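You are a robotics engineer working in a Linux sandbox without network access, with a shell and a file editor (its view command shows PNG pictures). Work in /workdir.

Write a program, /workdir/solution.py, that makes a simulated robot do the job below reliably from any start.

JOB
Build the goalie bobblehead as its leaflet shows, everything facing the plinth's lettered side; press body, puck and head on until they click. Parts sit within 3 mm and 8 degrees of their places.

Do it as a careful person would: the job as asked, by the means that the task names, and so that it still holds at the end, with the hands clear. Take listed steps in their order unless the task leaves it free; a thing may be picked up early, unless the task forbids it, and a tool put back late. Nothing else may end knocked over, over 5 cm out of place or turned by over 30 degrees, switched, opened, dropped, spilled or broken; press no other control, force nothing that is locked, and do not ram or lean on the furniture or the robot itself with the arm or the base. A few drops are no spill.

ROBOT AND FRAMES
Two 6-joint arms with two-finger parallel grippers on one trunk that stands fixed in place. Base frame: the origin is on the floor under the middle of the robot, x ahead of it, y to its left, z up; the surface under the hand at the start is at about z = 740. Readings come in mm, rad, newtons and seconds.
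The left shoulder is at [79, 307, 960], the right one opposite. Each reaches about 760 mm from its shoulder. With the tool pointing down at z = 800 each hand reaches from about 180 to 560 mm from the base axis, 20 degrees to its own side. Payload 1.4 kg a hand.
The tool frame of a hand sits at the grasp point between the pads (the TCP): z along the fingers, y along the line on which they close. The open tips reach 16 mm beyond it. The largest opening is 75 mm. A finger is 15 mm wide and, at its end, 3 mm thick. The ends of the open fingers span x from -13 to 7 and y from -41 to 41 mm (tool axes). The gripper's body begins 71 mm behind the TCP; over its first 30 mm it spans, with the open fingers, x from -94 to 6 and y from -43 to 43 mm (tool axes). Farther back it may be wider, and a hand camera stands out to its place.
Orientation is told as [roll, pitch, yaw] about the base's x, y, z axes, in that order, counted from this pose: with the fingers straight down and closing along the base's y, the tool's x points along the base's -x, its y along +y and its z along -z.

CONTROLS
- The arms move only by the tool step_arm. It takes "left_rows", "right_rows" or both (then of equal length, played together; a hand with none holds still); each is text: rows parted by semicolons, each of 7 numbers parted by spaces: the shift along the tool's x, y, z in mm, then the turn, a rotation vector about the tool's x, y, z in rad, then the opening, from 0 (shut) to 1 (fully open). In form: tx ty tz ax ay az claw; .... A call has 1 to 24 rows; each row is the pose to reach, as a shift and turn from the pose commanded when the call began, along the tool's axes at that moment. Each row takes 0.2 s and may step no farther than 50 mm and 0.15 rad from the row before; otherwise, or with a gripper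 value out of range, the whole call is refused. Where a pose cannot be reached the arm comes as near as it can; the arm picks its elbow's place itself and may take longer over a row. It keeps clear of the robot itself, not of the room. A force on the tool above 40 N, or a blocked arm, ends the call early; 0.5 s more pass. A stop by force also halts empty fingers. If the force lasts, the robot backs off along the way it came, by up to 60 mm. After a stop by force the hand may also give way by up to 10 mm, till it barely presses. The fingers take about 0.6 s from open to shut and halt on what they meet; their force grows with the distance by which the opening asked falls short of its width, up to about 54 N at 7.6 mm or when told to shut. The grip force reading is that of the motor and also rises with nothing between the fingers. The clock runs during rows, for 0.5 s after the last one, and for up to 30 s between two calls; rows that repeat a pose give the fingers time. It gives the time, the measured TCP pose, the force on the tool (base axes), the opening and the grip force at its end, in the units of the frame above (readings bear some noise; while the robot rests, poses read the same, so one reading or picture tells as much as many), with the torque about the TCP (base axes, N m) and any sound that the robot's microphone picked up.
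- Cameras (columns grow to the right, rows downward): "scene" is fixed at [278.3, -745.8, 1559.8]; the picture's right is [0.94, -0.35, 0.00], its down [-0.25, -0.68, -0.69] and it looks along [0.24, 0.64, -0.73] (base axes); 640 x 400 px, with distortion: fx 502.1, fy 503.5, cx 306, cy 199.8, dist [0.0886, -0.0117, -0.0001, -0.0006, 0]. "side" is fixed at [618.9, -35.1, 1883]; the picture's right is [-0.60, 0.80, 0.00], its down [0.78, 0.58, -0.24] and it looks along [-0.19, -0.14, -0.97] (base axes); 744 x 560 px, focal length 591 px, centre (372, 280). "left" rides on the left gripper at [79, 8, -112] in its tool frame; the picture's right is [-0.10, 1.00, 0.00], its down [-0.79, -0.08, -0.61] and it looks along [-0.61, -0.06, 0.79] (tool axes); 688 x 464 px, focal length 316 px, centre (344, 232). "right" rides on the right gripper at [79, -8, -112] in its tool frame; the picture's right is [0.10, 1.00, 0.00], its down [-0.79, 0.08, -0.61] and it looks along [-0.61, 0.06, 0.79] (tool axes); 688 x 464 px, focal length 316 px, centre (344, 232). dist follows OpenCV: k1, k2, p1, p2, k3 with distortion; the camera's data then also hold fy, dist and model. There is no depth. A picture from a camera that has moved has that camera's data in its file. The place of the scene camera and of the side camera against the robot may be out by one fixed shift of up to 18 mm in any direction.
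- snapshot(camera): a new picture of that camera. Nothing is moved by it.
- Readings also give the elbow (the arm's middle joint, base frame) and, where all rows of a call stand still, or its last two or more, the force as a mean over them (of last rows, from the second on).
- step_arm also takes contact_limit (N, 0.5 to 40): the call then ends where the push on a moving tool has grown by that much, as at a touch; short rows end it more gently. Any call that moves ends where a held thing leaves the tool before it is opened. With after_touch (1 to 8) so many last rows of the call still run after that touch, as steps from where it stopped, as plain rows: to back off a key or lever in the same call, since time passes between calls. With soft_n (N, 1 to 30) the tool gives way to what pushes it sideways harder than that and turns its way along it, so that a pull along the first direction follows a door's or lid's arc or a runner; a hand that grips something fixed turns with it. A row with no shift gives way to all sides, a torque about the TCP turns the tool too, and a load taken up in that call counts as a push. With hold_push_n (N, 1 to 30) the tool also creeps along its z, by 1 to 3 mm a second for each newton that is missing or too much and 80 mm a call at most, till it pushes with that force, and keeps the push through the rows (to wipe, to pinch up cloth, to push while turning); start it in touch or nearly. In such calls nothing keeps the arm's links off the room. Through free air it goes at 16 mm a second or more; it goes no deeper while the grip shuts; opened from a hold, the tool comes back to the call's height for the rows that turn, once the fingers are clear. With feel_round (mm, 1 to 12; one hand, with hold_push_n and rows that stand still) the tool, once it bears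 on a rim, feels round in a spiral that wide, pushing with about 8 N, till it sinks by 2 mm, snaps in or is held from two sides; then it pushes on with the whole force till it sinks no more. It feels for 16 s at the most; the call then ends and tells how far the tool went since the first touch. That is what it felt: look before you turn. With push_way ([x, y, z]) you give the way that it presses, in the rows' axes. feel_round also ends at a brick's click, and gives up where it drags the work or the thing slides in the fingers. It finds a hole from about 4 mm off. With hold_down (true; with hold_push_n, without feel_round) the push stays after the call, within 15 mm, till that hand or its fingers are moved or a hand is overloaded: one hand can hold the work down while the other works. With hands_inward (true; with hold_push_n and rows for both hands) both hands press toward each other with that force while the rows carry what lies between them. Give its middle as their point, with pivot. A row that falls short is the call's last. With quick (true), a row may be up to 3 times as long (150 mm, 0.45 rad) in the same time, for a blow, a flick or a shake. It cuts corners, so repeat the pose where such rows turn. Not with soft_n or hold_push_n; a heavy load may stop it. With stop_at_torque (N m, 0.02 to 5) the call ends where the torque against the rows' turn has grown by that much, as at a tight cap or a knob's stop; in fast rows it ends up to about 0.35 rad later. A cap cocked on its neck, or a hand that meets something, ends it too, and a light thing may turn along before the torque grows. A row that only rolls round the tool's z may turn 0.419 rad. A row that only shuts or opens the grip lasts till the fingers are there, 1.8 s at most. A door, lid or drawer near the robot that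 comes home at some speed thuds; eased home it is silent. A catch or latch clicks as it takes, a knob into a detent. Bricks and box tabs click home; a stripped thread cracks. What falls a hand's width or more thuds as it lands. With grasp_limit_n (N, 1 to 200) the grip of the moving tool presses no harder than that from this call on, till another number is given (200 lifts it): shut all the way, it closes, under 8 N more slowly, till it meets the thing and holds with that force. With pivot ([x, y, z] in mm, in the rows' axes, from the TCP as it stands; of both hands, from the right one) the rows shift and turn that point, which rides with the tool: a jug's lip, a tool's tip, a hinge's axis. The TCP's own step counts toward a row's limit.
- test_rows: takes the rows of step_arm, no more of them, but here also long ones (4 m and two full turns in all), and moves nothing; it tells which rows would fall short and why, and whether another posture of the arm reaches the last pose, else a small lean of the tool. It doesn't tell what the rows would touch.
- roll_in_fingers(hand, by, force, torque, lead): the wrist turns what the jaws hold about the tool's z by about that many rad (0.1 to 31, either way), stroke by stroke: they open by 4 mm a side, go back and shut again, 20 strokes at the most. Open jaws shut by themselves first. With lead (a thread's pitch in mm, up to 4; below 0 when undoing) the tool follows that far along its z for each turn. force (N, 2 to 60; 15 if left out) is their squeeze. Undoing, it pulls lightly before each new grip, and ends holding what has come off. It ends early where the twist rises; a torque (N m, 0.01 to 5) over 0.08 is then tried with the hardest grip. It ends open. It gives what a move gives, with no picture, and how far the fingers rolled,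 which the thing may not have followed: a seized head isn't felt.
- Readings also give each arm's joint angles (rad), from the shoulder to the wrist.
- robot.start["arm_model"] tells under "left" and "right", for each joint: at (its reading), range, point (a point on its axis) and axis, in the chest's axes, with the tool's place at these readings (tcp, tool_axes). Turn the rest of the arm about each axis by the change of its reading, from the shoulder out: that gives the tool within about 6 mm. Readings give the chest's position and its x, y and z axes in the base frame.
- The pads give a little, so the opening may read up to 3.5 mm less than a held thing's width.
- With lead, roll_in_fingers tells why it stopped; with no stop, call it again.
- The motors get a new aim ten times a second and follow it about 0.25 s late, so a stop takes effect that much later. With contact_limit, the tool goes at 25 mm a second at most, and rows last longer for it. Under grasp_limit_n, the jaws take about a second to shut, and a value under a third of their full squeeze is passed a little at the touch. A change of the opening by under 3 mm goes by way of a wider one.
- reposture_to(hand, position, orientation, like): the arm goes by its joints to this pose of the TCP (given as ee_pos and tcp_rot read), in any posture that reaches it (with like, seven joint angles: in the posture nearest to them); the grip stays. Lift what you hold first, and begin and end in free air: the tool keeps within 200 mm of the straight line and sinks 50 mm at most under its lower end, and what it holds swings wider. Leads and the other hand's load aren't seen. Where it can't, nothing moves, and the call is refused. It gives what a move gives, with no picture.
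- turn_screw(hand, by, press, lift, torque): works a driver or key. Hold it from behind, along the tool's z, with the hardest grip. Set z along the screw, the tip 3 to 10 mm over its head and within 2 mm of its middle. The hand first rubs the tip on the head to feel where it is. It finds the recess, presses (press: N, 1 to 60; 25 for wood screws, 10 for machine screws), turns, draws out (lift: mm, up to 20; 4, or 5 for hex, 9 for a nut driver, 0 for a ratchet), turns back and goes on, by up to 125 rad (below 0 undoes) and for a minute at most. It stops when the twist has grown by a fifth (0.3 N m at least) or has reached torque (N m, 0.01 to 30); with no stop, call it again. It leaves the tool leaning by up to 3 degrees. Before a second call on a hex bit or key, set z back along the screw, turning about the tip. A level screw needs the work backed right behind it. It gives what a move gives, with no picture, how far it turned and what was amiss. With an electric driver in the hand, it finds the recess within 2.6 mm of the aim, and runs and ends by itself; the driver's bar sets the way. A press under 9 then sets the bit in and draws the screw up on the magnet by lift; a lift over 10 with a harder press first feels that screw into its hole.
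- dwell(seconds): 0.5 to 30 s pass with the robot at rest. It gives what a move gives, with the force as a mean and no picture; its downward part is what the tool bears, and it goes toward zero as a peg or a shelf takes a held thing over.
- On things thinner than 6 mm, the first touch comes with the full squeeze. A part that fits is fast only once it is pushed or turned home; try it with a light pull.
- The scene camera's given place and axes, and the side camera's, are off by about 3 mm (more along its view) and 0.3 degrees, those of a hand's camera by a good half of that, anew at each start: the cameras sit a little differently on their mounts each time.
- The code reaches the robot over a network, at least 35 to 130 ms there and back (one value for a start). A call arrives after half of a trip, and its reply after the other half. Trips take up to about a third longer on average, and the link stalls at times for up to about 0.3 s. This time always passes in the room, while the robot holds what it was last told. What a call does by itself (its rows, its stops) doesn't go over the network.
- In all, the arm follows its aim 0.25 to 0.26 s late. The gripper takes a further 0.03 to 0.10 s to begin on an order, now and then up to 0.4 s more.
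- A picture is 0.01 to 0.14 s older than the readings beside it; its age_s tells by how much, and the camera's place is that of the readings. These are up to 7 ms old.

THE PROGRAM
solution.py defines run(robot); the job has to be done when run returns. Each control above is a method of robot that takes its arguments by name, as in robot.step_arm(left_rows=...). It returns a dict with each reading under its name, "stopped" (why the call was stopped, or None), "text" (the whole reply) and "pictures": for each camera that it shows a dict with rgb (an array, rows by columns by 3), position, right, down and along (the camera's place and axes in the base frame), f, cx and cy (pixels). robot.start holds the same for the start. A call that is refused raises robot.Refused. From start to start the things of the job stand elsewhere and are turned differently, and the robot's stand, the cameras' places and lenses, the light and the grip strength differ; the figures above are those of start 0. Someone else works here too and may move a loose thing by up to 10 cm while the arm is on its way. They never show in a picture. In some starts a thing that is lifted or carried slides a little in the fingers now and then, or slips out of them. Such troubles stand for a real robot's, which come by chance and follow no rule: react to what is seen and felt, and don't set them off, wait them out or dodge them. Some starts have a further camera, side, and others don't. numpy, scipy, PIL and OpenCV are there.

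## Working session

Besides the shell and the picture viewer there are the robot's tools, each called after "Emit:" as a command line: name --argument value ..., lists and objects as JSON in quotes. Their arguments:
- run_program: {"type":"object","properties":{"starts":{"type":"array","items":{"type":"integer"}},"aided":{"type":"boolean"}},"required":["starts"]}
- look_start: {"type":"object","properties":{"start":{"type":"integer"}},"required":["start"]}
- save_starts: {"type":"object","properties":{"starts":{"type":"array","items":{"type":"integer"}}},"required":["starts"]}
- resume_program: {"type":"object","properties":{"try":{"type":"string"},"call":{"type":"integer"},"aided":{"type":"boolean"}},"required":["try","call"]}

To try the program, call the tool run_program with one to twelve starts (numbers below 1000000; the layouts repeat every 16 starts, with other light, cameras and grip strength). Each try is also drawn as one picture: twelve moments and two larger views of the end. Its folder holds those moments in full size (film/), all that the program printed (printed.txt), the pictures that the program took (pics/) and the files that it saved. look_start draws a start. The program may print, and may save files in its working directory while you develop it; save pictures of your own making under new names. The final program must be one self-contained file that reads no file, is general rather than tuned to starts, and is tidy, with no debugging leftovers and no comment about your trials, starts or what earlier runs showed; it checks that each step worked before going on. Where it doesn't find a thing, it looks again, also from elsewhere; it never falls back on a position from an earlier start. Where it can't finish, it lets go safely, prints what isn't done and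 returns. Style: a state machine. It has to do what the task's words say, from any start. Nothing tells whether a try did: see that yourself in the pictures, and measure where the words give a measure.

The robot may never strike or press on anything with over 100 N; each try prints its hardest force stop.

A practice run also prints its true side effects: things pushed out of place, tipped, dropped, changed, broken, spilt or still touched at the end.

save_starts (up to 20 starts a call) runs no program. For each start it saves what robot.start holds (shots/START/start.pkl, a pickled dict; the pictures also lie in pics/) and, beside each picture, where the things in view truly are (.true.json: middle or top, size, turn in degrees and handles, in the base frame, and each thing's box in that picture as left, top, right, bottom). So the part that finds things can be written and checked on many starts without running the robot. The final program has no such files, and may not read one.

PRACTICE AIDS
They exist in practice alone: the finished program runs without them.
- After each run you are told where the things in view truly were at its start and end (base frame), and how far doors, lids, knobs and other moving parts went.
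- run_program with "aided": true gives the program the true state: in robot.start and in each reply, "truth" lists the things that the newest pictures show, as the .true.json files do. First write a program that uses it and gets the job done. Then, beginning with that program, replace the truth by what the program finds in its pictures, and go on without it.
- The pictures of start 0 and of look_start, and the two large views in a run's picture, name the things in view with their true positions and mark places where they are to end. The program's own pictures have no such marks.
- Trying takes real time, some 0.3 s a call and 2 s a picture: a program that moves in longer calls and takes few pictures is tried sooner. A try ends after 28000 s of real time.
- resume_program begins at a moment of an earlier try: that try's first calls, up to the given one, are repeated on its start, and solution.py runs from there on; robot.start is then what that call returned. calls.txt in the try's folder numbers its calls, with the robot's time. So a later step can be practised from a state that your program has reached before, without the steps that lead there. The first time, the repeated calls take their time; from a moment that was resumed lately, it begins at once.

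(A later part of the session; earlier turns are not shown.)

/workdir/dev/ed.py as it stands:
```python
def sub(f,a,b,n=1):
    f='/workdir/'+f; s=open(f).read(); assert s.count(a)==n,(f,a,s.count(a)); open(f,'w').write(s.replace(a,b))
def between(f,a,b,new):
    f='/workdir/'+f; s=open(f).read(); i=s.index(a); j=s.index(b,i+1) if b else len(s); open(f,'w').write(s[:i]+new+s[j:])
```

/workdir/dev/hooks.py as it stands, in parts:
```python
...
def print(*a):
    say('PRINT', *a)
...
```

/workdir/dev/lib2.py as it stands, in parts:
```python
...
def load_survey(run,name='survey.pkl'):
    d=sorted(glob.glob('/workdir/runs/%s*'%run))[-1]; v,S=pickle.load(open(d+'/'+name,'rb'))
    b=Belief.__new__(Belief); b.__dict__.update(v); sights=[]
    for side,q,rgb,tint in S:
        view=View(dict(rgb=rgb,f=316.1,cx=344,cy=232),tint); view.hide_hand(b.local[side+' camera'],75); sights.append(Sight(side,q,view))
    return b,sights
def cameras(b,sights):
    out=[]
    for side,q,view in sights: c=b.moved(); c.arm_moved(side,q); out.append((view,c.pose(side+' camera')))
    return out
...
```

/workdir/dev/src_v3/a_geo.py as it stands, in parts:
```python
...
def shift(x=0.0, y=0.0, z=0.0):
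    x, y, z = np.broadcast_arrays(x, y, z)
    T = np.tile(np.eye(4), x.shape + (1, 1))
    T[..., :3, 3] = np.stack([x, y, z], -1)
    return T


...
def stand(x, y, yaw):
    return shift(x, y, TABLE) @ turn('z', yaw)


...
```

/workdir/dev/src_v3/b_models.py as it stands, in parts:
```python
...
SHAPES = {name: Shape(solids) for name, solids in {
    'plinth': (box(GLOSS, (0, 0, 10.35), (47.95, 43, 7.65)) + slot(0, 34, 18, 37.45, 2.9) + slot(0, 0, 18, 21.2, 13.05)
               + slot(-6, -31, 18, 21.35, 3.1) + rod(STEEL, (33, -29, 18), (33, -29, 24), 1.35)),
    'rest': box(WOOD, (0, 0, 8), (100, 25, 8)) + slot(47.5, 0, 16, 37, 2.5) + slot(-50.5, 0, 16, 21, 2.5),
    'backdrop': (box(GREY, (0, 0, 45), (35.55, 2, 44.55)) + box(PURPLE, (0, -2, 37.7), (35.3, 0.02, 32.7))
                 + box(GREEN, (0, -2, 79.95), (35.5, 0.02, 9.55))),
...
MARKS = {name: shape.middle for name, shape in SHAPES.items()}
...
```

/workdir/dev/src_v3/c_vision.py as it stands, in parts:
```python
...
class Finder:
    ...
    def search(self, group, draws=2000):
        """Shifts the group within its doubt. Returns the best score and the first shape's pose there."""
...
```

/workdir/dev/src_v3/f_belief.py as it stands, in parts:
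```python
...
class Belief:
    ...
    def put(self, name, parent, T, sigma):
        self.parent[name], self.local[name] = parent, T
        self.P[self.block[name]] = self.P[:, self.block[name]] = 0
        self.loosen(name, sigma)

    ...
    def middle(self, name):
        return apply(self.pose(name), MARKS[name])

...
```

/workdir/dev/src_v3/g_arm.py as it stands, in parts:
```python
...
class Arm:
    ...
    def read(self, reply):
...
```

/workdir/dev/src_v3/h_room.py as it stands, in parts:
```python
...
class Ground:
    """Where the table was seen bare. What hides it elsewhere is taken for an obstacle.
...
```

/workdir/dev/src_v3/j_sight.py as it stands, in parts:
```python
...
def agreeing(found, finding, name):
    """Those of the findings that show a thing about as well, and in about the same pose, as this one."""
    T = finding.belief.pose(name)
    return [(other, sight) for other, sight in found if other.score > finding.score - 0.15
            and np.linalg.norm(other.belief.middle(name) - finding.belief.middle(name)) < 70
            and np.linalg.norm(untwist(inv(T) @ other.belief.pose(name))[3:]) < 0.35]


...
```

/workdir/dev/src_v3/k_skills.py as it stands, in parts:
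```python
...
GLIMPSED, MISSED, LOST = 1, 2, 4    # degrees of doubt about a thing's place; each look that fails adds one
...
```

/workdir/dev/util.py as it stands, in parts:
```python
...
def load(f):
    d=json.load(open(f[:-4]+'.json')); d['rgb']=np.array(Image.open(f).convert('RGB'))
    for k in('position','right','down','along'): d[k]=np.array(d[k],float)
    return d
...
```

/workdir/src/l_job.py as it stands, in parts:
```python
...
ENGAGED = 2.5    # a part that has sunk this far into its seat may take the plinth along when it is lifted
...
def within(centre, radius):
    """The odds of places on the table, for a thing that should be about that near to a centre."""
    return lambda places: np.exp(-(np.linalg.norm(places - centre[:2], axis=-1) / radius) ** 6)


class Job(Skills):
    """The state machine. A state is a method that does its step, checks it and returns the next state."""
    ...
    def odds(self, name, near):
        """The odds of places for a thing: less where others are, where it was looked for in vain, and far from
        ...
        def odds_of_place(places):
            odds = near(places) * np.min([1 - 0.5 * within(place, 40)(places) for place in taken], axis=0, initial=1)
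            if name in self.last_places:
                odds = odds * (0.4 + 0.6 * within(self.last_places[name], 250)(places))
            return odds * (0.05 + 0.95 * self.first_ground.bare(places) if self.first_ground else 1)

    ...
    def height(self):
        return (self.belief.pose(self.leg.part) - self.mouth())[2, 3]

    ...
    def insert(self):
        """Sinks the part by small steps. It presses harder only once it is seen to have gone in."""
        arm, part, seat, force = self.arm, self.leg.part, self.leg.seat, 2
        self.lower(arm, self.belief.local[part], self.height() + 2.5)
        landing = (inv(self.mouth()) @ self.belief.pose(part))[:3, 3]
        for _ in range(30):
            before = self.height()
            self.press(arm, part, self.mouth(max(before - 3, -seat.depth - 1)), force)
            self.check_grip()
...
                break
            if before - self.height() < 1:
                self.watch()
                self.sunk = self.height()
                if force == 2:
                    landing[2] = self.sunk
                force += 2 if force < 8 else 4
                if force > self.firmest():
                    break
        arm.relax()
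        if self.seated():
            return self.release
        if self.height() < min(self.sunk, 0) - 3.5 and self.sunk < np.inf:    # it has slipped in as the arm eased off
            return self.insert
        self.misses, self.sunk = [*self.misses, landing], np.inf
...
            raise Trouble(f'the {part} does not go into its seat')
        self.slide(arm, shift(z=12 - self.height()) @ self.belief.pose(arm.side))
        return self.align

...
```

View /tmp/m.png

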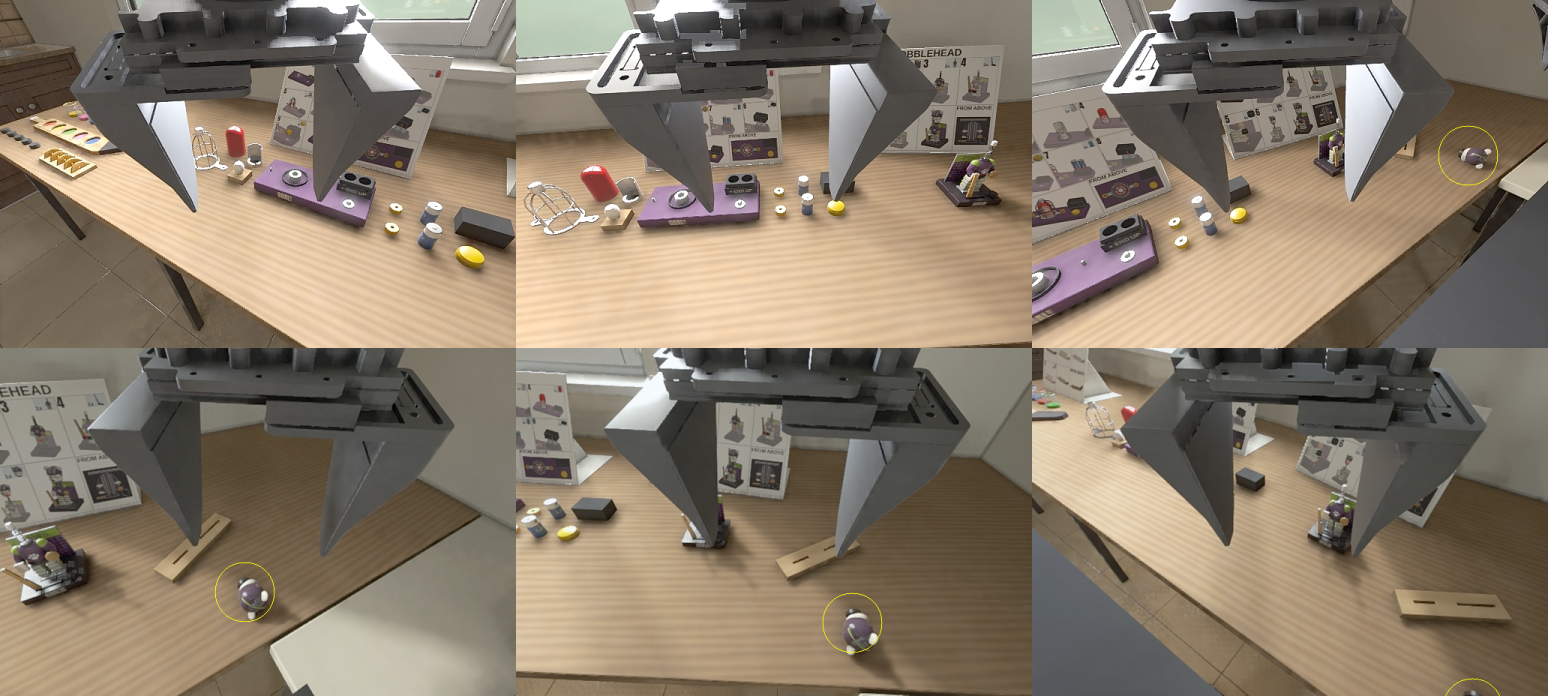

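```bash
cd /workdir && sed -n '/^class Ground/,/^class Room/p' src/h_room.py; sed -n 1,14p src/h_room.py; cat > /tmp/gr.py <<'E'
exec(open('/workdir/dev/lib2.py').read())
b,s=load_survey('041_start108'); 
v,g,name=pickle.load(open(sorted(glob.glob('/workdir/runs/041_start108/plan*.pkl'))[0],'rb'))
E
python3 - <<'E'
import cv2,numpy as np
ims=[cv2.imread('/workdir/runs/041_start108/ground%d.png'%i) for i in (1,5)]
cv2.imwrite('/tmp/m.png',np.vstack([cv2.resize(np.clip(i.astype(int)*3,0,255).astype(np.uint8).transpose(0,1,2),None,fx=4,fy=4,interpolation=0) for i in ims])); print(ims[0].shape)
E
```

```text
class Ground:
    """Where the table was seen bare. What hides it elsewhere is taken for an obstacle.

    Among the parts and near the robot such an obstacle is taken to be low; farther off it may be
    the leaflet, so there it rises steeply from its edge.
    """
    CELL, CORNER, CELLS = 10.0, np.array([0.0, -1000.0, TABLE]), (110, 200, 50)

    def __init__(self, belief, views):
        self.cells = self.CORNER + self.CELL * np.moveaxis(np.indices((*self.CELLS[:2], 1))[..., 0], 0, -1)
        bare, self.edge = np.zeros(self.CELLS[:2], bool), front_edge(belief, views)
        for view, camera in views:
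            uv = view.project(apply(inv(camera), self.cells))
            bare |= view.shows(uv) & (sample(blur(view.odds[..., -1], 1.2), uv) > 0.5)
        bare = ndimage.binary_erosion(ndimage.binary_closing(bare))
        scene = belief.scene('world', belief.things())
        for shape, T in scene:
            bare |= shape.distance(apply(inv(T), self.cells)) < 45 + 0.5 * shape.high[2]
        corners = np.vstack([apply(T, shape.corners) for shape, T in scene])[:, :2]
        ring = 300 * turn('z', np.arange(16) * np.pi / 8)[:, :2, 0]
        near = np.vstack([corners] + [belief.pose(side + ' foot')[:2, 3] + ring for side in SIDES])
        self.inside = Delaunay(near).find_simplex(self.cells[..., :2]) >= 0
        slope = 2.7 * self.CELL * ndimage.distance_transform_edt(~bare & ~self.inside)
        self.height = np.where(bare, -1, np.where(self.inside, 55, np.clip(slope, 55, 280)))
        self.height[self.cells[..., 0] < 170] = -1
        air = self.CELL * np.arange(self.CELLS[2]) > self.height[..., None]
        self.free = self.CELL * ndimage.distance_transform_edt(air)

    def distance(self, points):
        cells = np.moveaxis((points - self.CORNER) / self.CELL, -1, 0)
        return ndimage.map_coordinates(self.free, cells, order=1, mode='nearest')

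    def bare(self, places):
        cells = np.clip((places - self.CORNER[:2]) / self.CELL + 0.5, 0, np.array(self.CELLS[:2]) - 1).astype(int)
        return self.height[cells[..., 0], cells[..., 1]] < 0

    def room(self, spots, scene):
        """How far places on the table are from obstacles, from these things and from the edge."""
        return np.min([self.distance(spots), apply(inv(self.edge), spots)[:, 1] - 20]
                      + [shape.distance(apply(inv(T), spots)) for shape, T in scene], axis=0)

    def spots(self, scene):
        """Places on the table with room around them to set a part down."""
        spots = self.cells[::4, ::4][self.inside[::4, ::4]]
        return spots[(self.room(spots, scene) > 62) & (spots[:, 0] > 280)]


def cargo_spheres(shape, T):
    """Spheres that fill a part's bounding box."""
    counts = np.ceil((shape.high - shape.low) / 16).astype(int)
    cell = (shape.high - shape.low) / counts
    centres = apply(T, shape.low + cell * (np.array(list(np.ndindex(*counts))) + 0.5))
    return np.c_[centres, np.full(len(centres), 0.4 * np.linalg.norm(cell))]


class Room:


# ---------------------------------------------------------------- keeping clear of things

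PARK = {side: np.array([0.6 * sign, -0.35, 1.9, 1.2, 0, 0]) for side, sign in SIDES.items()}
OTHER = {'left': 'right', 'right': 'left'}
STAND = Shape(box(GREY, (0, 0, 860), (152, 425, 32)) + rod(GREY, (-30, 0, 890), (-30, 0, 1600), 40))


def front_edge(belief, views):
    """A frame on the table's near edge, with y toward the parts: the first strong line before them."""
    plinth, angles = belief.pose('plinth'), np.linspace(-0.22, 0.22, 23)
    nearest = min(belief.pose(name, 'plinth')[1, 3] for name in belief.things())
    offsets = np.arange(min(nearest, -100) - 70, -520, -5.0)
(110, 200, 3)
```

View /tmp/m.png

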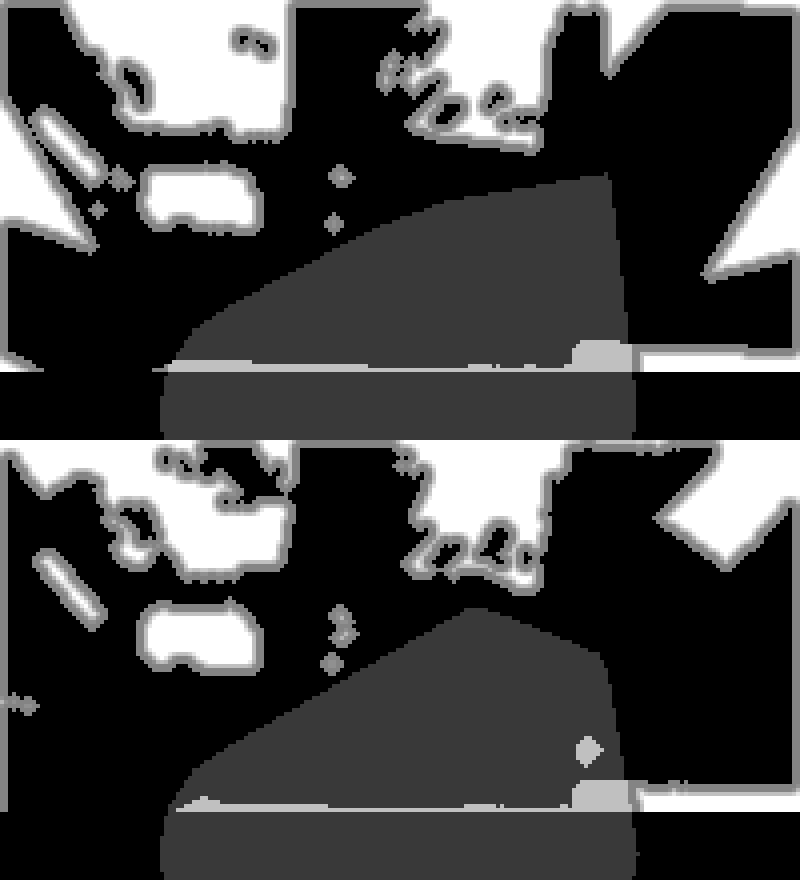

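```bash
cd /workdir && nproc && cat > /tmp/lost.py <<'E'
import os; os.environ['OMP_NUM_THREADS']=os.environ['OPENBLAS_NUM_THREADS']='1'
exec(open('/workdir/dev/lib2.py').read()); cv2.setNumThreads(1)
import re
run,k=sys.argv[1],int(sys.argv[2])
log=open(f'/workdir/runs/{run}/log.txt').read()
part=log.split('== survey')[k]; m=re.search(r'FAR \d+ (\w+) (\S+) (\(\S+\))',part); name=m[1]
b0,s0=load_survey(run); W=re.findall(r'FAR \d+ (\w+) \S+ \((\S+),(\S+),(\S+)\) y(\S+)',log.split('== survey')[1])
for n,x,y,z,a in W: b0.put(n,'world',stand(float(x),float(y),np.radians(float(a)))@shift(*-MARKS[n][:2]),0)
first=Ground(b0,cameras(b0,s0))
b,s=load_survey(run,f'survey{k}.pkl')
j=Job.__new__(Job); j.belief=b; j.refuted=[]; j.first_ground=first; j.doubts={n:0 for n in SHAPES}; j.doubts[name]=LOST; j.last_places={}
t=time.time(); near=within(b.middle('plinth'),600); pl=b.middle('plinth')
base=j.odds(name,near); odds=lambda p: base(p)*(0.8+0.2*within(pl,250)(p))
f=search(b,s,name,odds,True)
(sc,g),_=f[0]; riv=[o for o,_ in f if np.linalg.norm(o.belief.middle(name)-g.middle(name))>70]
print(run,k,name,'was',m[2],m[3],'now %.2f/%d'%(sc,len(agreeing(f,f[0][0],name))),g.middle(name).round(),'rival',(round(float(riv[0].score),2),riv[0].belief.middle(name).round()) if riv else None,'%.0fs'%(time.time()-t))
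E
for a in "041_start108 5" "041_start108 6" "041_start108 2" "041_start108 3" "041_start108 4" "041_start109 2" "041_start109 5" "041_start109 6" "041_start110 2" "041_start110 3" "041_start110 4" "041_start110 5"; do echo $a; done | timeout 420 xargs -P $(nproc) -L1 python3 /tmp/lost.py 2>&1 | tail -30
```

```text
2
041_start108 6 head was 0.58/2 (550,-112,895) now 0.68/2 [ 314. -463.  764.] rival (0.55, array([ 616., -229.,  773.])) 112s
041_start108 5 head was 0.56/1 (629,-205,769) now 0.67/3 [ 314. -465.  763.] rival (0.56, array([ 617., -186.,  773.])) 115s
041_start108 3 stick was 0.83/3 (480,-376,753) now 0.82/4 [ 472. -373.  762.] rival (0.6, array([494., -10., 746.])) 23s
041_start108 4 puck was 0.90/3 (515,57,745) now 0.88/3 [515.  57. 745.] rival (0.58, array([ 513., -199.,  765.])) 5s
041_start108 2 body was 0.64/3 (421,-279,808) now 0.64/3 [ 421. -279.  808.] rival (0.49, array([ 587., -154.,  793.])) 207s
041_start109 2 body was 0.62/4 (348,-242,759) now 0.62/4 [ 348. -242.  759.] rival (0.32, array([ 488., -186.,  819.])) 213s
041_start109 6 puck was 0.88/4 (528,14,745) now 0.87/4 [528.  14. 745.] rival (0.51, array([ 469., -234.,  764.])) 5s
041_start109 5 stick was 0.64/3 (551,-418,753) now 0.62/3 [ 551. -418.  753.] rival (0.58, array([627.,  68., 742.])) 58s
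```

```bash
cd /workdir && python3 - <<'E'
import sys; sys.path.insert(0,'dev')
from ed import *
f='src/l_job.py'
sub(f,"(0.4 + 0.6 * within(self.last_places[name], 250)(places))","(0.8 + 0.2 * within(self.last_places[name], 250)(places))")
sub(f,"""        if self.height() < min(self.sunk, 0) - 3.5 and self.sunk < np.inf:    # it has slipped in as the arm eased off
""","""        if self.height() + 3.5 < self.sunk < ENGAGED:    # it has slipped in as the arm eased off
""")
E
./build.sh && cp solution.py dev/solution_v4_clean.txt && rm -rf dev/src_v4 && cp -r src dev/src_v4; awk 'length>120' solution.py; grep -n "open(\|Spy\|truth\|pickle\|imwrite" solution.py; python3 -m pyflakes solution.py 2>&1 | head; sed -n '/    def seated/,/    def set_down/p;/    def recover/,/    def withdraw/p' solution.py
```

```text
2251 solution.py
python3.13: No module named pyflakes
    def seated(self):
        seat = self.leg.seat
        if self.leg.part not in self.todo:
            return True
        if seat.clicks:
            return self.arm.snaps > self.snaps_before and self.height() < 10 - seat.depth
        return -seat.depth - 4 < self.sunk < -0.55 * seat.depth

    def click_missing(self):
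        """Whether a part that is on, or in the hand, has not been heard to click, or has popped loose again."""
        parts = [part for part in SEATS if part not in self.todo or self.belief.parent.get(part) in SIDES]
        return sum(SEATS[part].clicks for part in parts) > sum(arm.snaps - arm.pops for arm in self.arms.values())

    def firmest(self):
        """The most force that the part may be pressed with at its present height."""
        seat = self.leg.seat
        if self.seated():
            return 24 if seat.clicks else 4 * (self.sunk > 2 - seat.depth)
        if not -seat.depth - 4 < self.sunk < -1.8:
            return 4
        return 24 if seat.clicks and self.sunk < 9 - seat.depth else 8

    def insert(self):
        """Sinks the part by small steps. It presses harder only once it is seen to have gone in."""
        arm, part, seat, force = self.arm, self.leg.part, self.leg.seat, 2
        self.lower(arm, self.belief.local[part], self.height() + 2.5)
        landing = (inv(self.mouth()) @ self.belief.pose(part))[:3, 3]
        for _ in range(30):
            before = self.height()
            self.press(arm, part, self.mouth(max(before - 3, -seat.depth - 1)), force)
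            self.check_grip()
            if seat.clicks and self.seated() and not self.click_missing():
                break
            if before - self.height() < 1:
                self.watch()
                self.sunk = self.height()
                if force == 2:
                    landing[2] = self.sunk
                force += 2 if force < 8 else 4
                if force > self.firmest():
                    break
        arm.relax()
        if self.seated():
            return self.release
        if self.height() + 3.5 < self.sunk < ENGAGED:    # it has slipped in as the arm eased off
            return self.insert
        self.misses, self.sunk = [*self.misses, landing], np.inf
        if len(self.misses) % 4 == 0 or max(abs(landing[2]), -self.height()) > ENGAGED:
            raise Trouble(f'the {part} does not go into its seat')
        self.slide(arm, shift(z=12 - self.height()) @ self.belief.pose(arm.side))
        return self.align

    def press_home(self):
        """Presses a part that is known to be in its seat, harder and harder as long as a click is missing."""
        seat = self.leg.seat
        for force in range(4, 25 if seat.clicks else 13, 4):
            if self.click_missing() or not seat.clicks:
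                self.press(self.arm, self.leg.part, self.mouth(max(self.height() - 4, -seat.depth - 1)), force)

    def set_down(self):
    def recover(self):
        """Gets the hand clear of the work, with the part if it is still held and not yet in its seat."""
        if not self.leg:
            return self.choose
        arm, part = self.arm, self.leg.part
        self.setbacks += 1
        if not self.holding:
            if not self.doubts[self.belief.root(part)]:
                self.failures.append((part, arm.side, self.leg.grip.hand.tolist()))
                if part in self.todo:    # the fingers may have knocked it over
                    self.belief.attach(part, 'world')
                    self.doubts[part], self.upset = MISSED, True
            return self.withdraw
        if arm.width < 2:
            self.lose(part)
            return self.withdraw
        if self.leg.seat.depth and np.linalg.norm((self.belief.pose(part) - self.mouth())[:2, 3]) < 10:
            if self.seated():
                arm.relax()
                return self.release
            if self.height() < -ENGAGED:
                return self.tug
            self.slide(arm, shift(z=max(30 - self.height(), 5)) @ self.belief.pose(arm.side))
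        if not self.leg.seat.depth and self.setbacks > 2:
            return self.let_go
        if self.troubles >= PATIENCE or self.lost or not self.gripped() or self.setbacks > 5:
            return self.abandon
        return self.regauge

    def tug(self):
        """Tries by a light pull whether a part is fast. If it is, the hand rises less and the plinth goes with it."""
        arm, camera, before = self.arm, self.eye.side + ' camera', self.height()
        plinth = self.belief.pose('plinth', arm.side)
        with contextlib.suppress(Trouble):
            self.slide(arm, shift(z=12) @ self.belief.pose(arm.side))
        view, hanging = self.picture(self.eye), self.belief.moved()
        hanging.put('plinth', arm.side, plinth, 0)
        hanging.loosen('plinth', doubt(0.7, 0.7, 0.05, 0.05), inv(plinth))
        loose, fast = (fit(each, seek(each, view, camera, 'plinth')[1], view, camera, 'plinth').score
                       for each in (self.belief, hanging))
        if fast - loose < (self.height() - before - 7.5) / 40:
            raise Trouble(f'the {self.leg.part} is loose in its seat')
        return self.make_fast

    def make_fast(self):
        """Sets the plinth down again and presses home the part that holds it, which may have clicked unheard."""
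        arm, part, seat = self.arm, self.leg.part, self.leg.seat
        self.lower(arm, self.belief.local[part], 20)
        drift = (self.belief.pose(part) - self.mouth())[:2, 3]
        self.belief = self.belief.with_loose('plinth', shift(*drift) @ self.belief.pose('plinth'), 3, 0.05)
        self.press_home()
        if seat.clicks and self.height() < 2 - seat.depth:
            arm.snaps = max(arm.snaps, self.snaps_before + 1)
        arm.relax()
        return self.release

    def withdraw(self):
```

Emit:
run_program --starts '[200,201,202,203,204,205]'

```text
start 200: the program ran to its end; ended at 516 s after 237 calls; force stops 0; side effects: none; picture: runs/042_start200/film.png
truly, at the start (base frame, mm): backdrop board middle [503.0, -487.0, 791.0], turned -83.0 degrees; goalie stick middle [492.0, -384.0, 787.0], turned -83.0 degrees; goalie body middle [486.0, -62.0, 786.0], turned -106.0 degrees; tiny puck middle [525.0, -153.0, 745.0], turned -179.0 degrees; polar bear head middle [511.0, 44.0, 772.0], turned 146.0 degrees; small cherry jar middle [65.0, -522.0, 773.0], turned 180.0 degrees; small sage tin middle [65.0, -612.0, 768.0], turned 180.0 degrees; chilling stone box middle [15.0, -692.0, 758.0], turned 180.0 degrees; thumb nut middle [580.0, 300.0, 747.0], turned -90.0 degrees; blue battery middle [580.0, 238.0, 765.0], turned -90.0 degrees; goal light base middle [620.0, 487.0, 769.0], turned -90.0 degrees; slotted rest middle [498.0, -439.0, 748.0], turned -83.0 degrees; yellow button cap middle [580.0, 170.0, 749.0], turned -90.0 degrees; thumb nut middle [645.0, 300.0, 747.0], turned -90.0 degrees; label feeder middle [15.0, -833.0, 777.0], turned 180.0 degrees; blue battery middle [645.0, 238.0, 765.0], turned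 -90.0 degrees
truly, at the end (base frame, mm): backdrop board middle [639.0, -150.0, 791.0], turned -90.0 degrees; goalie stick middle [574.0, -139.0, 789.0], turned -90.0 degrees; goalie body middle [599.0, -150.0, 798.0], turned -90.0 degrees; tiny puck middle [576.0, -183.0, 763.0], turned -147.0 degrees; polar bear head middle [603.0, -150.0, 883.0], turned 0.0 degrees; small cherry jar middle [65.0, -522.0, 773.0], turned 180.0 degrees; small sage tin middle [65.0, -612.0, 768.0], turned 180.0 degrees; slotted rest middle [497.0, -438.0, 748.0], turned -85.0 degrees; chilling stone box middle [15.0, -692.0, 758.0], turned 180.0 degrees
truly, parts that move: neck spring turns from 0 (shut) to 10 (open) degrees: -0 at the start, -8.5 to 3 on the way, 1 at the end
backdrop: 0.7 mm and 0.9 degrees from its place
body: 0.7 mm and 0.2 degrees from its place
stick: 0.5 mm and 0.5 degrees from its place
puck: 0.2 mm and 0.9 degrees from its place
head: 0.3 mm and 1.0 degrees from its place

start 201: the program ran to its end; ended at 441 s after 200 calls; force stops 0; side effects: none; picture: runs/042_start201/film.png
truly, at the start (base frame, mm): backdrop board middle [546.0, -523.0, 791.0], turned -99.0 degrees; goalie stick middle [562.0, -421.0, 787.0], turned -99.0 degrees; goalie body middle [397.0, -146.0, 786.0], turned -17.0 degrees; tiny puck middle [521.0, -30.0, 745.0], turned -20.0 degrees; polar bear head middle [391.0, -328.0, 772.0], turned 30.0 degrees; neck spring middle [399.0, -141.0, 855.0], turned to -0.0 degrees (shut 0.0, open 10.0); slotted rest middle [553.0, -476.0, 748.0], turned -99.0 degrees; bobblehead plinth middle [555.0, -150.0, 752.0], turned -90.0 degrees; yellow button cap middle [530.0, 170.0, 749.0], turned -90.0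 degrees; small cherry jar middle [15.0, -522.0, 773.0], turned 180.0 degrees; blue battery middle [530.0, 238.0, 765.0], turned -90.0 degrees; battery cover middle [610.0, 150.0, 758.0], turned -90.0 degrees; small sage tin middle [15.0, -612.0, 768.0], turned 180.0 degrees
truly, at the end (base frame, mm): backdrop board middle [589.0, -150.0, 791.0], turned -90.0 degrees; goalie stick middle [524.0, -138.0, 789.0], turned -90.0 degrees; goalie body middle [549.0, -150.0, 798.0], turned -90.0 degrees; tiny puck middle [525.0, -183.0, 763.0], turned -20.0 degrees; polar bear head middle [553.0, -150.0, 883.0], turned 0.0 degrees; small cherry jar middle [15.0, -522.0, 773.0], turned 180.0 degrees; small sage tin middle [15.0, -612.0, 768.0], turned 180.0 degrees; thumb nut middle [530.0, 300.0, 747.0], turned -90.0 degrees; slotted rest middle [553.0, -476.0, 748.0], turned -99.0 degrees; goal light base middle [570.0, 487.0, 769.0], turned -90.0 degrees; blue battery middle [530.0, 238.0, 765.0], turned -90.0 degrees
truly, parts that move: neck spring turns from 0 (shut) to 10 (open) degrees: -0 at the start, -6.5 to 1.6 on the way, 1 at the end
backdrop: 0.4 mm and 0.5 degrees from its place
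body: 0.6 mm and 0.4 degrees from its place
stick: 0.6 mm and 0.3 degrees from its place
puck: 0.4 mm and 0.8 degrees from its place
head: 0.3 mm and 0.6 degrees from its place

start 202: the program ran to its end; ended at 480 s after 224 calls; force stops 0; side effects: none; picture: runs/042_start202/film.png
truly, at the start (base frame, mm): backdrop board middle [503.0, -459.0, 791.0], turned -51.0 degrees; goalie stick middle [438.0, -379.0, 787.0], turned -51.0 degrees; goalie body middle [509.0, -36.0, 786.0], turned -20.0 degrees; tiny puck middle [371.0, -153.0, 745.0], turned 17.0 degrees; polar bear head middle [338.0, -256.0, 772.0], turned -57.0 degrees; neck spring middle [511.0, -31.0, 855.0], turned to -0.0 degrees (shut 0.0, open 10.0); yellow button cap middle [430.0, 120.0, 749.0], turned -90.0 degrees; blue battery middle [430.0, 188.0, 765.0], turned -90.0 degrees; slotted rest middle [473.0, -422.0, 748.0], turned -51.0 degrees; battery cover middle [510.0, 100.0, 758.0], turned -90.0 degrees; bobblehead plinth middle [455.0, -200.0, 752.0], turned -90.0 degrees; blue battery middle [495.0, 188.0, 765.0], turned -90.0 degrees; thumb nut middle [430.0, 250.0, 747.0], turned -90.0 degrees; thumb nut middle [495.0, 250.0, 747.0], turned -90.0 degrees
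truly, at the end (base frame, mm): backdrop board middle [488.0, -201.0, 791.0], turned -90.0 degrees; goalie stick middle [423.0, -189.0, 789.0], turned -90.0 degrees; goalie body middle [449.0, -201.0, 798.0], turned -90.0 degrees; tiny puck middle [425.0, -234.0, 763.0], turned 78.0 degrees; polar bear head middle [453.0, -201.0, 883.0], turned 0.0 degrees; neck spring middle [454.0, -201.0, 866.0], turned to 0.8 degrees (shut 0.0, open 10.0); goal light base middle [470.0, 437.0, 769.0], turned -90.0 degrees; slotted rest middle [472.0, -421.0, 748.0], turned -52.0 degrees; thumb nut middle [430.0, 250.0, 747.0], turned -90.0 degrees; blue battery middle [430.0, 188.0, 765.0], turned -90.0 degrees; bulb rest middle [435.0, 635.0, 749.0], turned -90.0 degrees; bobblehead plinth middle [454.0, -201.0, 752.0], turned -90.0 degrees; thumb nut middle [495.0, 250.0, 747.0], turned -90.0 degrees; blue battery middle [495.0, 188.0, 765.0], turned -90.0 degrees; lamp reflector middle [515.0, 635.0, 768.0], turned -90.0 degrees; small cherry jar middle [-85.0, -572.0, 773.0], turned 180.0 degrees
truly, parts that move: neck spring turns from 0 (shut) to 10 (open) degrees: -0 at the start, -3.3 to 2.2 on the way, 0.8 at the end
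backdrop: 0.8 mm and 0.4 degrees from its place
body: 0.1 mm and 0.7 degrees from its place
stick: 1.5 mm and 0.7 degrees from its place
puck: 1.1 mm and 0.5 degrees from its place
head: 0.2 mm and 0.8 degrees from its place

start 203: the program ran to its end; ended at 460 s after 215 calls; force stops 0; side effects: none; picture: runs/042_start203/film.png
truly, at the start (base frame, mm): backdrop board middle [408.0, -442.0, 791.0], turned -73.0 degrees; goalie stick middle [378.0, -343.0, 787.0], turned -73.0 degrees; goalie body middle [505.0, -445.0, 786.0], turned -55.0 degrees; tiny puck middle [420.0, -87.0, 745.0], turned -3.0 degrees; polar bear head middle [425.0, -592.0, 772.0], turned 22.0 degrees; bobblehead plinth middle [455.0, -200.0, 752.0], turned -90.0 degrees; yellow button cap middle [430.0, 120.0, 749.0], turned -90.0 degrees; battery cover middle [510.0, 100.0, 758.0], turned -90.0 degrees; slotted rest middle [394.0, -396.0, 748.0], turned -73.0 degrees; blue battery middle [430.0, 188.0, 765.0], turned -90.0 degrees; neck spring middle [509.0, -442.0, 855.0], turned to -0.0 degrees (shut 0.0, open 10.0); blue battery middle [495.0, 188.0, 765.0], turned -90.0 degrees; thumb nut middle [430.0, 250.0, 747.0], turned -90.0 degrees; thumb nut middle [495.0, 250.0, 747.0], turned -90.0 degrees
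truly, at the end (base frame, mm): backdrop board middle [488.0, -202.0, 791.0], turned -91.0 degrees; goalie stick middle [423.0, -189.0, 789.0], turned -91.0 degrees; goalie body middle [448.0, -201.0, 798.0], turned -91.0 degrees; tiny puck middle [424.0, -234.0, 763.0], turned -4.0 degrees; polar bear head middle [452.0, -201.0, 884.0], turned -1.0 degrees; slotted rest middle [394.0, -396.0, 748.0], turned -73.0 degrees; neck spring middle [454.0, -201.0, 866.0], turned to 1.0 degrees (shut 0.0, open 10.0); goal light base middle [470.0, 437.0, 769.0], turned -90.0 degrees; thumb nut middle [430.0, 250.0, 747.0], turned -90.0 degrees; bulb rest middle [435.0, 635.0, 749.0], turned -90.0 degrees; bobblehead plinth middle [454.0, -201.0, 752.0], turned -91.0 degrees; blue battery middle [430.0, 188.0, 765.0], turned -90.0 degrees; thumb nut middle [495.0, 250.0, 747.0], turned -90.0 degrees; blue battery middle [495.0, 188.0, 765.0], turned -90.0 degrees
truly, parts that move: neck spring turns from 0 (shut) to 10 (open) degrees: -0 at the start, -6.2 to 1.5 on the way, 1 at the end
backdrop: 0.7 mm and 0.4 degrees from its place
body: 0.4 mm and 0.7 degrees from its place
stick: 0.8 mm and 0.7 degrees from its place
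puck: 0.3 mm and 0.6 degrees from its place
head: 0.1 mm and 0.6 degrees from its place

start 204: the program ran to its end; ended at 703 s after 352 calls; force stops 0; side effects: none; picture: runs/042_start204/film.png
truly, at the start (base frame, mm): backdrop board middle [529.0, -456.0, 791.0], turned -59.0 degrees; goalie stick middle [476.0, -367.0, 787.0], turned -59.0 degrees; goalie body middle [550.0, -250.0, 786.0], turned 72.0 degrees; tiny puck middle [511.0, 63.0, 745.0], turned 8.0 degrees; polar bear head middle [643.0, -488.0, 772.0], turned 101.0 degrees; neck spring middle [544.0, -249.0, 855.0], turned to -0.0 degrees (shut 0.0, open 10.0); slotted rest middle [505.0, -414.0, 748.0], turned -59.0 degrees; bobblehead plinth middle [555.0, -150.0, 752.0], turned -90.0 degrees; small cherry jar middle [15.0, -522.0, 773.0], turned 180.0 degrees; yellow button cap middle [530.0, 170.0, 749.0], turned -90.0 degrees; small sage tin middle [15.0, -612.0, 768.0], turned 180.0 degrees; blue battery middle [530.0, 238.0, 765.0], turned -90.0 degrees; battery cover middle [610.0, 150.0, 758.0], turned -90.0 degrees; mini ginger ale can middle [-85.0, -522.0, 784.0], turned 180.0 degrees
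truly, at the end (base frame, mm): backdrop board middle [588.0, -149.0, 791.0], turned -90.0 degrees; goalie stick middle [525.0, -137.0, 789.0], turned -90.0 degrees; goalie body middle [550.0, -149.0, 798.0], turned -90.0 degrees; tiny puck middle [526.0, -182.0, 763.0], turned 36.0 degrees; polar bear head middle [554.0, -149.0, 883.0], turned 0.0 degrees; slotted rest middle [505.0, -415.0, 748.0], turned -59.0 degrees; small sage tin middle [15.0, -612.0, 768.0], turned 180.0 degrees; thumb nut middle [530.0, 300.0, 747.0], turned -90.0 degrees; mini ginger ale can middle [-85.0, -522.0, 784.0], turned 180.0 degrees; blue battery middle [530.0, 238.0, 765.0], turned -90.0 degrees; neck spring middle [556.0, -149.0, 866.0], turned to 1.2 degrees (shut 0.0, open 10.0)
truly, parts that move: neck spring turns from 0 (shut) to 10 (open) degrees: -0 at the start, -2.5 to 2 on the way, 1.2 at the end
insert: the plinth is not seen where it should be
tug: the puck is loose in its seat
backdrop: 0.4 mm and 1.8 degrees from its place
body: 0.5 mm and 0.4 degrees from its place
stick: 2.7 mm and 1.5 degrees from its place
puck: 0.3 mm and 1.3 degrees from its place
head: 0.5 mm and 1.1 degrees from its place

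start 205: the program ran to its end; ended at 480 s after 220 calls; force stops 0; side effects: none; picture: runs/042_start205/film.png
truly, at the start (base frame, mm): backdrop board middle [518.0, -525.0, 791.0], turned -96.0 degrees; goalie stick middle [529.0, -422.0, 787.0], turned -96.0 degrees; goalie body middle [383.0, -164.0, 786.0], turned -35.0 degrees; tiny puck middle [521.0, 1.0, 745.0], turned 157.0 degrees; polar bear head middle [437.0, -358.0, 772.0], turned 107.0 degrees; neck spring middle [386.0, -160.0, 855.0], turned to -0.0 degrees (shut 0.0, open 10.0); small sage tin middle [-35.0, -662.0, 768.0], turned 180.0 degrees; small cherry jar middle [-35.0, -572.0, 773.0], turned 180.0 degrees; yellow button cap middle [480.0, 120.0, 749.0], turned -90.0 degrees; chilling stone box middle [-85.0, -742.0, 758.0], turned 180.0 degrees; bobblehead plinth middle [505.0, -200.0, 752.0], turned -90.0 degrees; small juice box middle [-135.0, -662.0, 782.0], turned 180.0 degrees; mini ginger ale can middle [-135.0, -572.0, 784.0], turned 180.0 degrees; blue battery middle [480.0, 188.0, 765.0], turned -90.0 degrees; battery cover middle [560.0, 100.0, 758.0], turned -90.0 degrees; blue battery middle [545.0, 188.0, 765.0], turned -90.0 degrees
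truly, at the end (base frame, mm): backdrop board middle [539.0, -200.0, 791.0], turned -90.0 degrees; goalie stick middle [474.0, -188.0, 789.0], turned -90.0 degrees; goalie body middle [499.0, -200.0, 798.0], turned -90.0 degrees; tiny puck middle [476.0, -233.0, 763.0], turned 143.0 degrees; polar bear head middle [504.0, -200.0, 883.0], turned 0.0 degrees; goal light base middle [520.0, 437.0, 769.0], turned -90.0 degrees; neck spring middle [505.0, -200.0, 866.0], turned to 0.8 degrees (shut 0.0, open 10.0); thumb nut middle [480.0, 250.0, 747.0], turned -90.0 degrees; small cherry jar middle [-35.0, -572.0, 773.0], turned 180.0 degrees; slotted rest middle [520.0, -476.0, 748.0], turned -97.0 degrees; blue battery middle [480.0, 188.0, 765.0], turned -90.0 degrees; thumb nut middle [545.0, 250.0, 747.0], turned -90.0 degrees
truly, parts that move: neck spring turns from 0 (shut) to 10 (open) degrees: -0 at the start, -2.1 to 1 on the way, 0.8 at the end
reach: the puck is not seen where it should be
backdrop: 1.0 mm and 0.6 degrees from its place
body: 0.3 mm and 0.5 degrees from its place
stick: 0.6 mm and 0.8 degrees from its place
puck: 0.3 mm and 1.8 degrees from its place
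head: 0.5 mm and 0.8 degrees from its place
```

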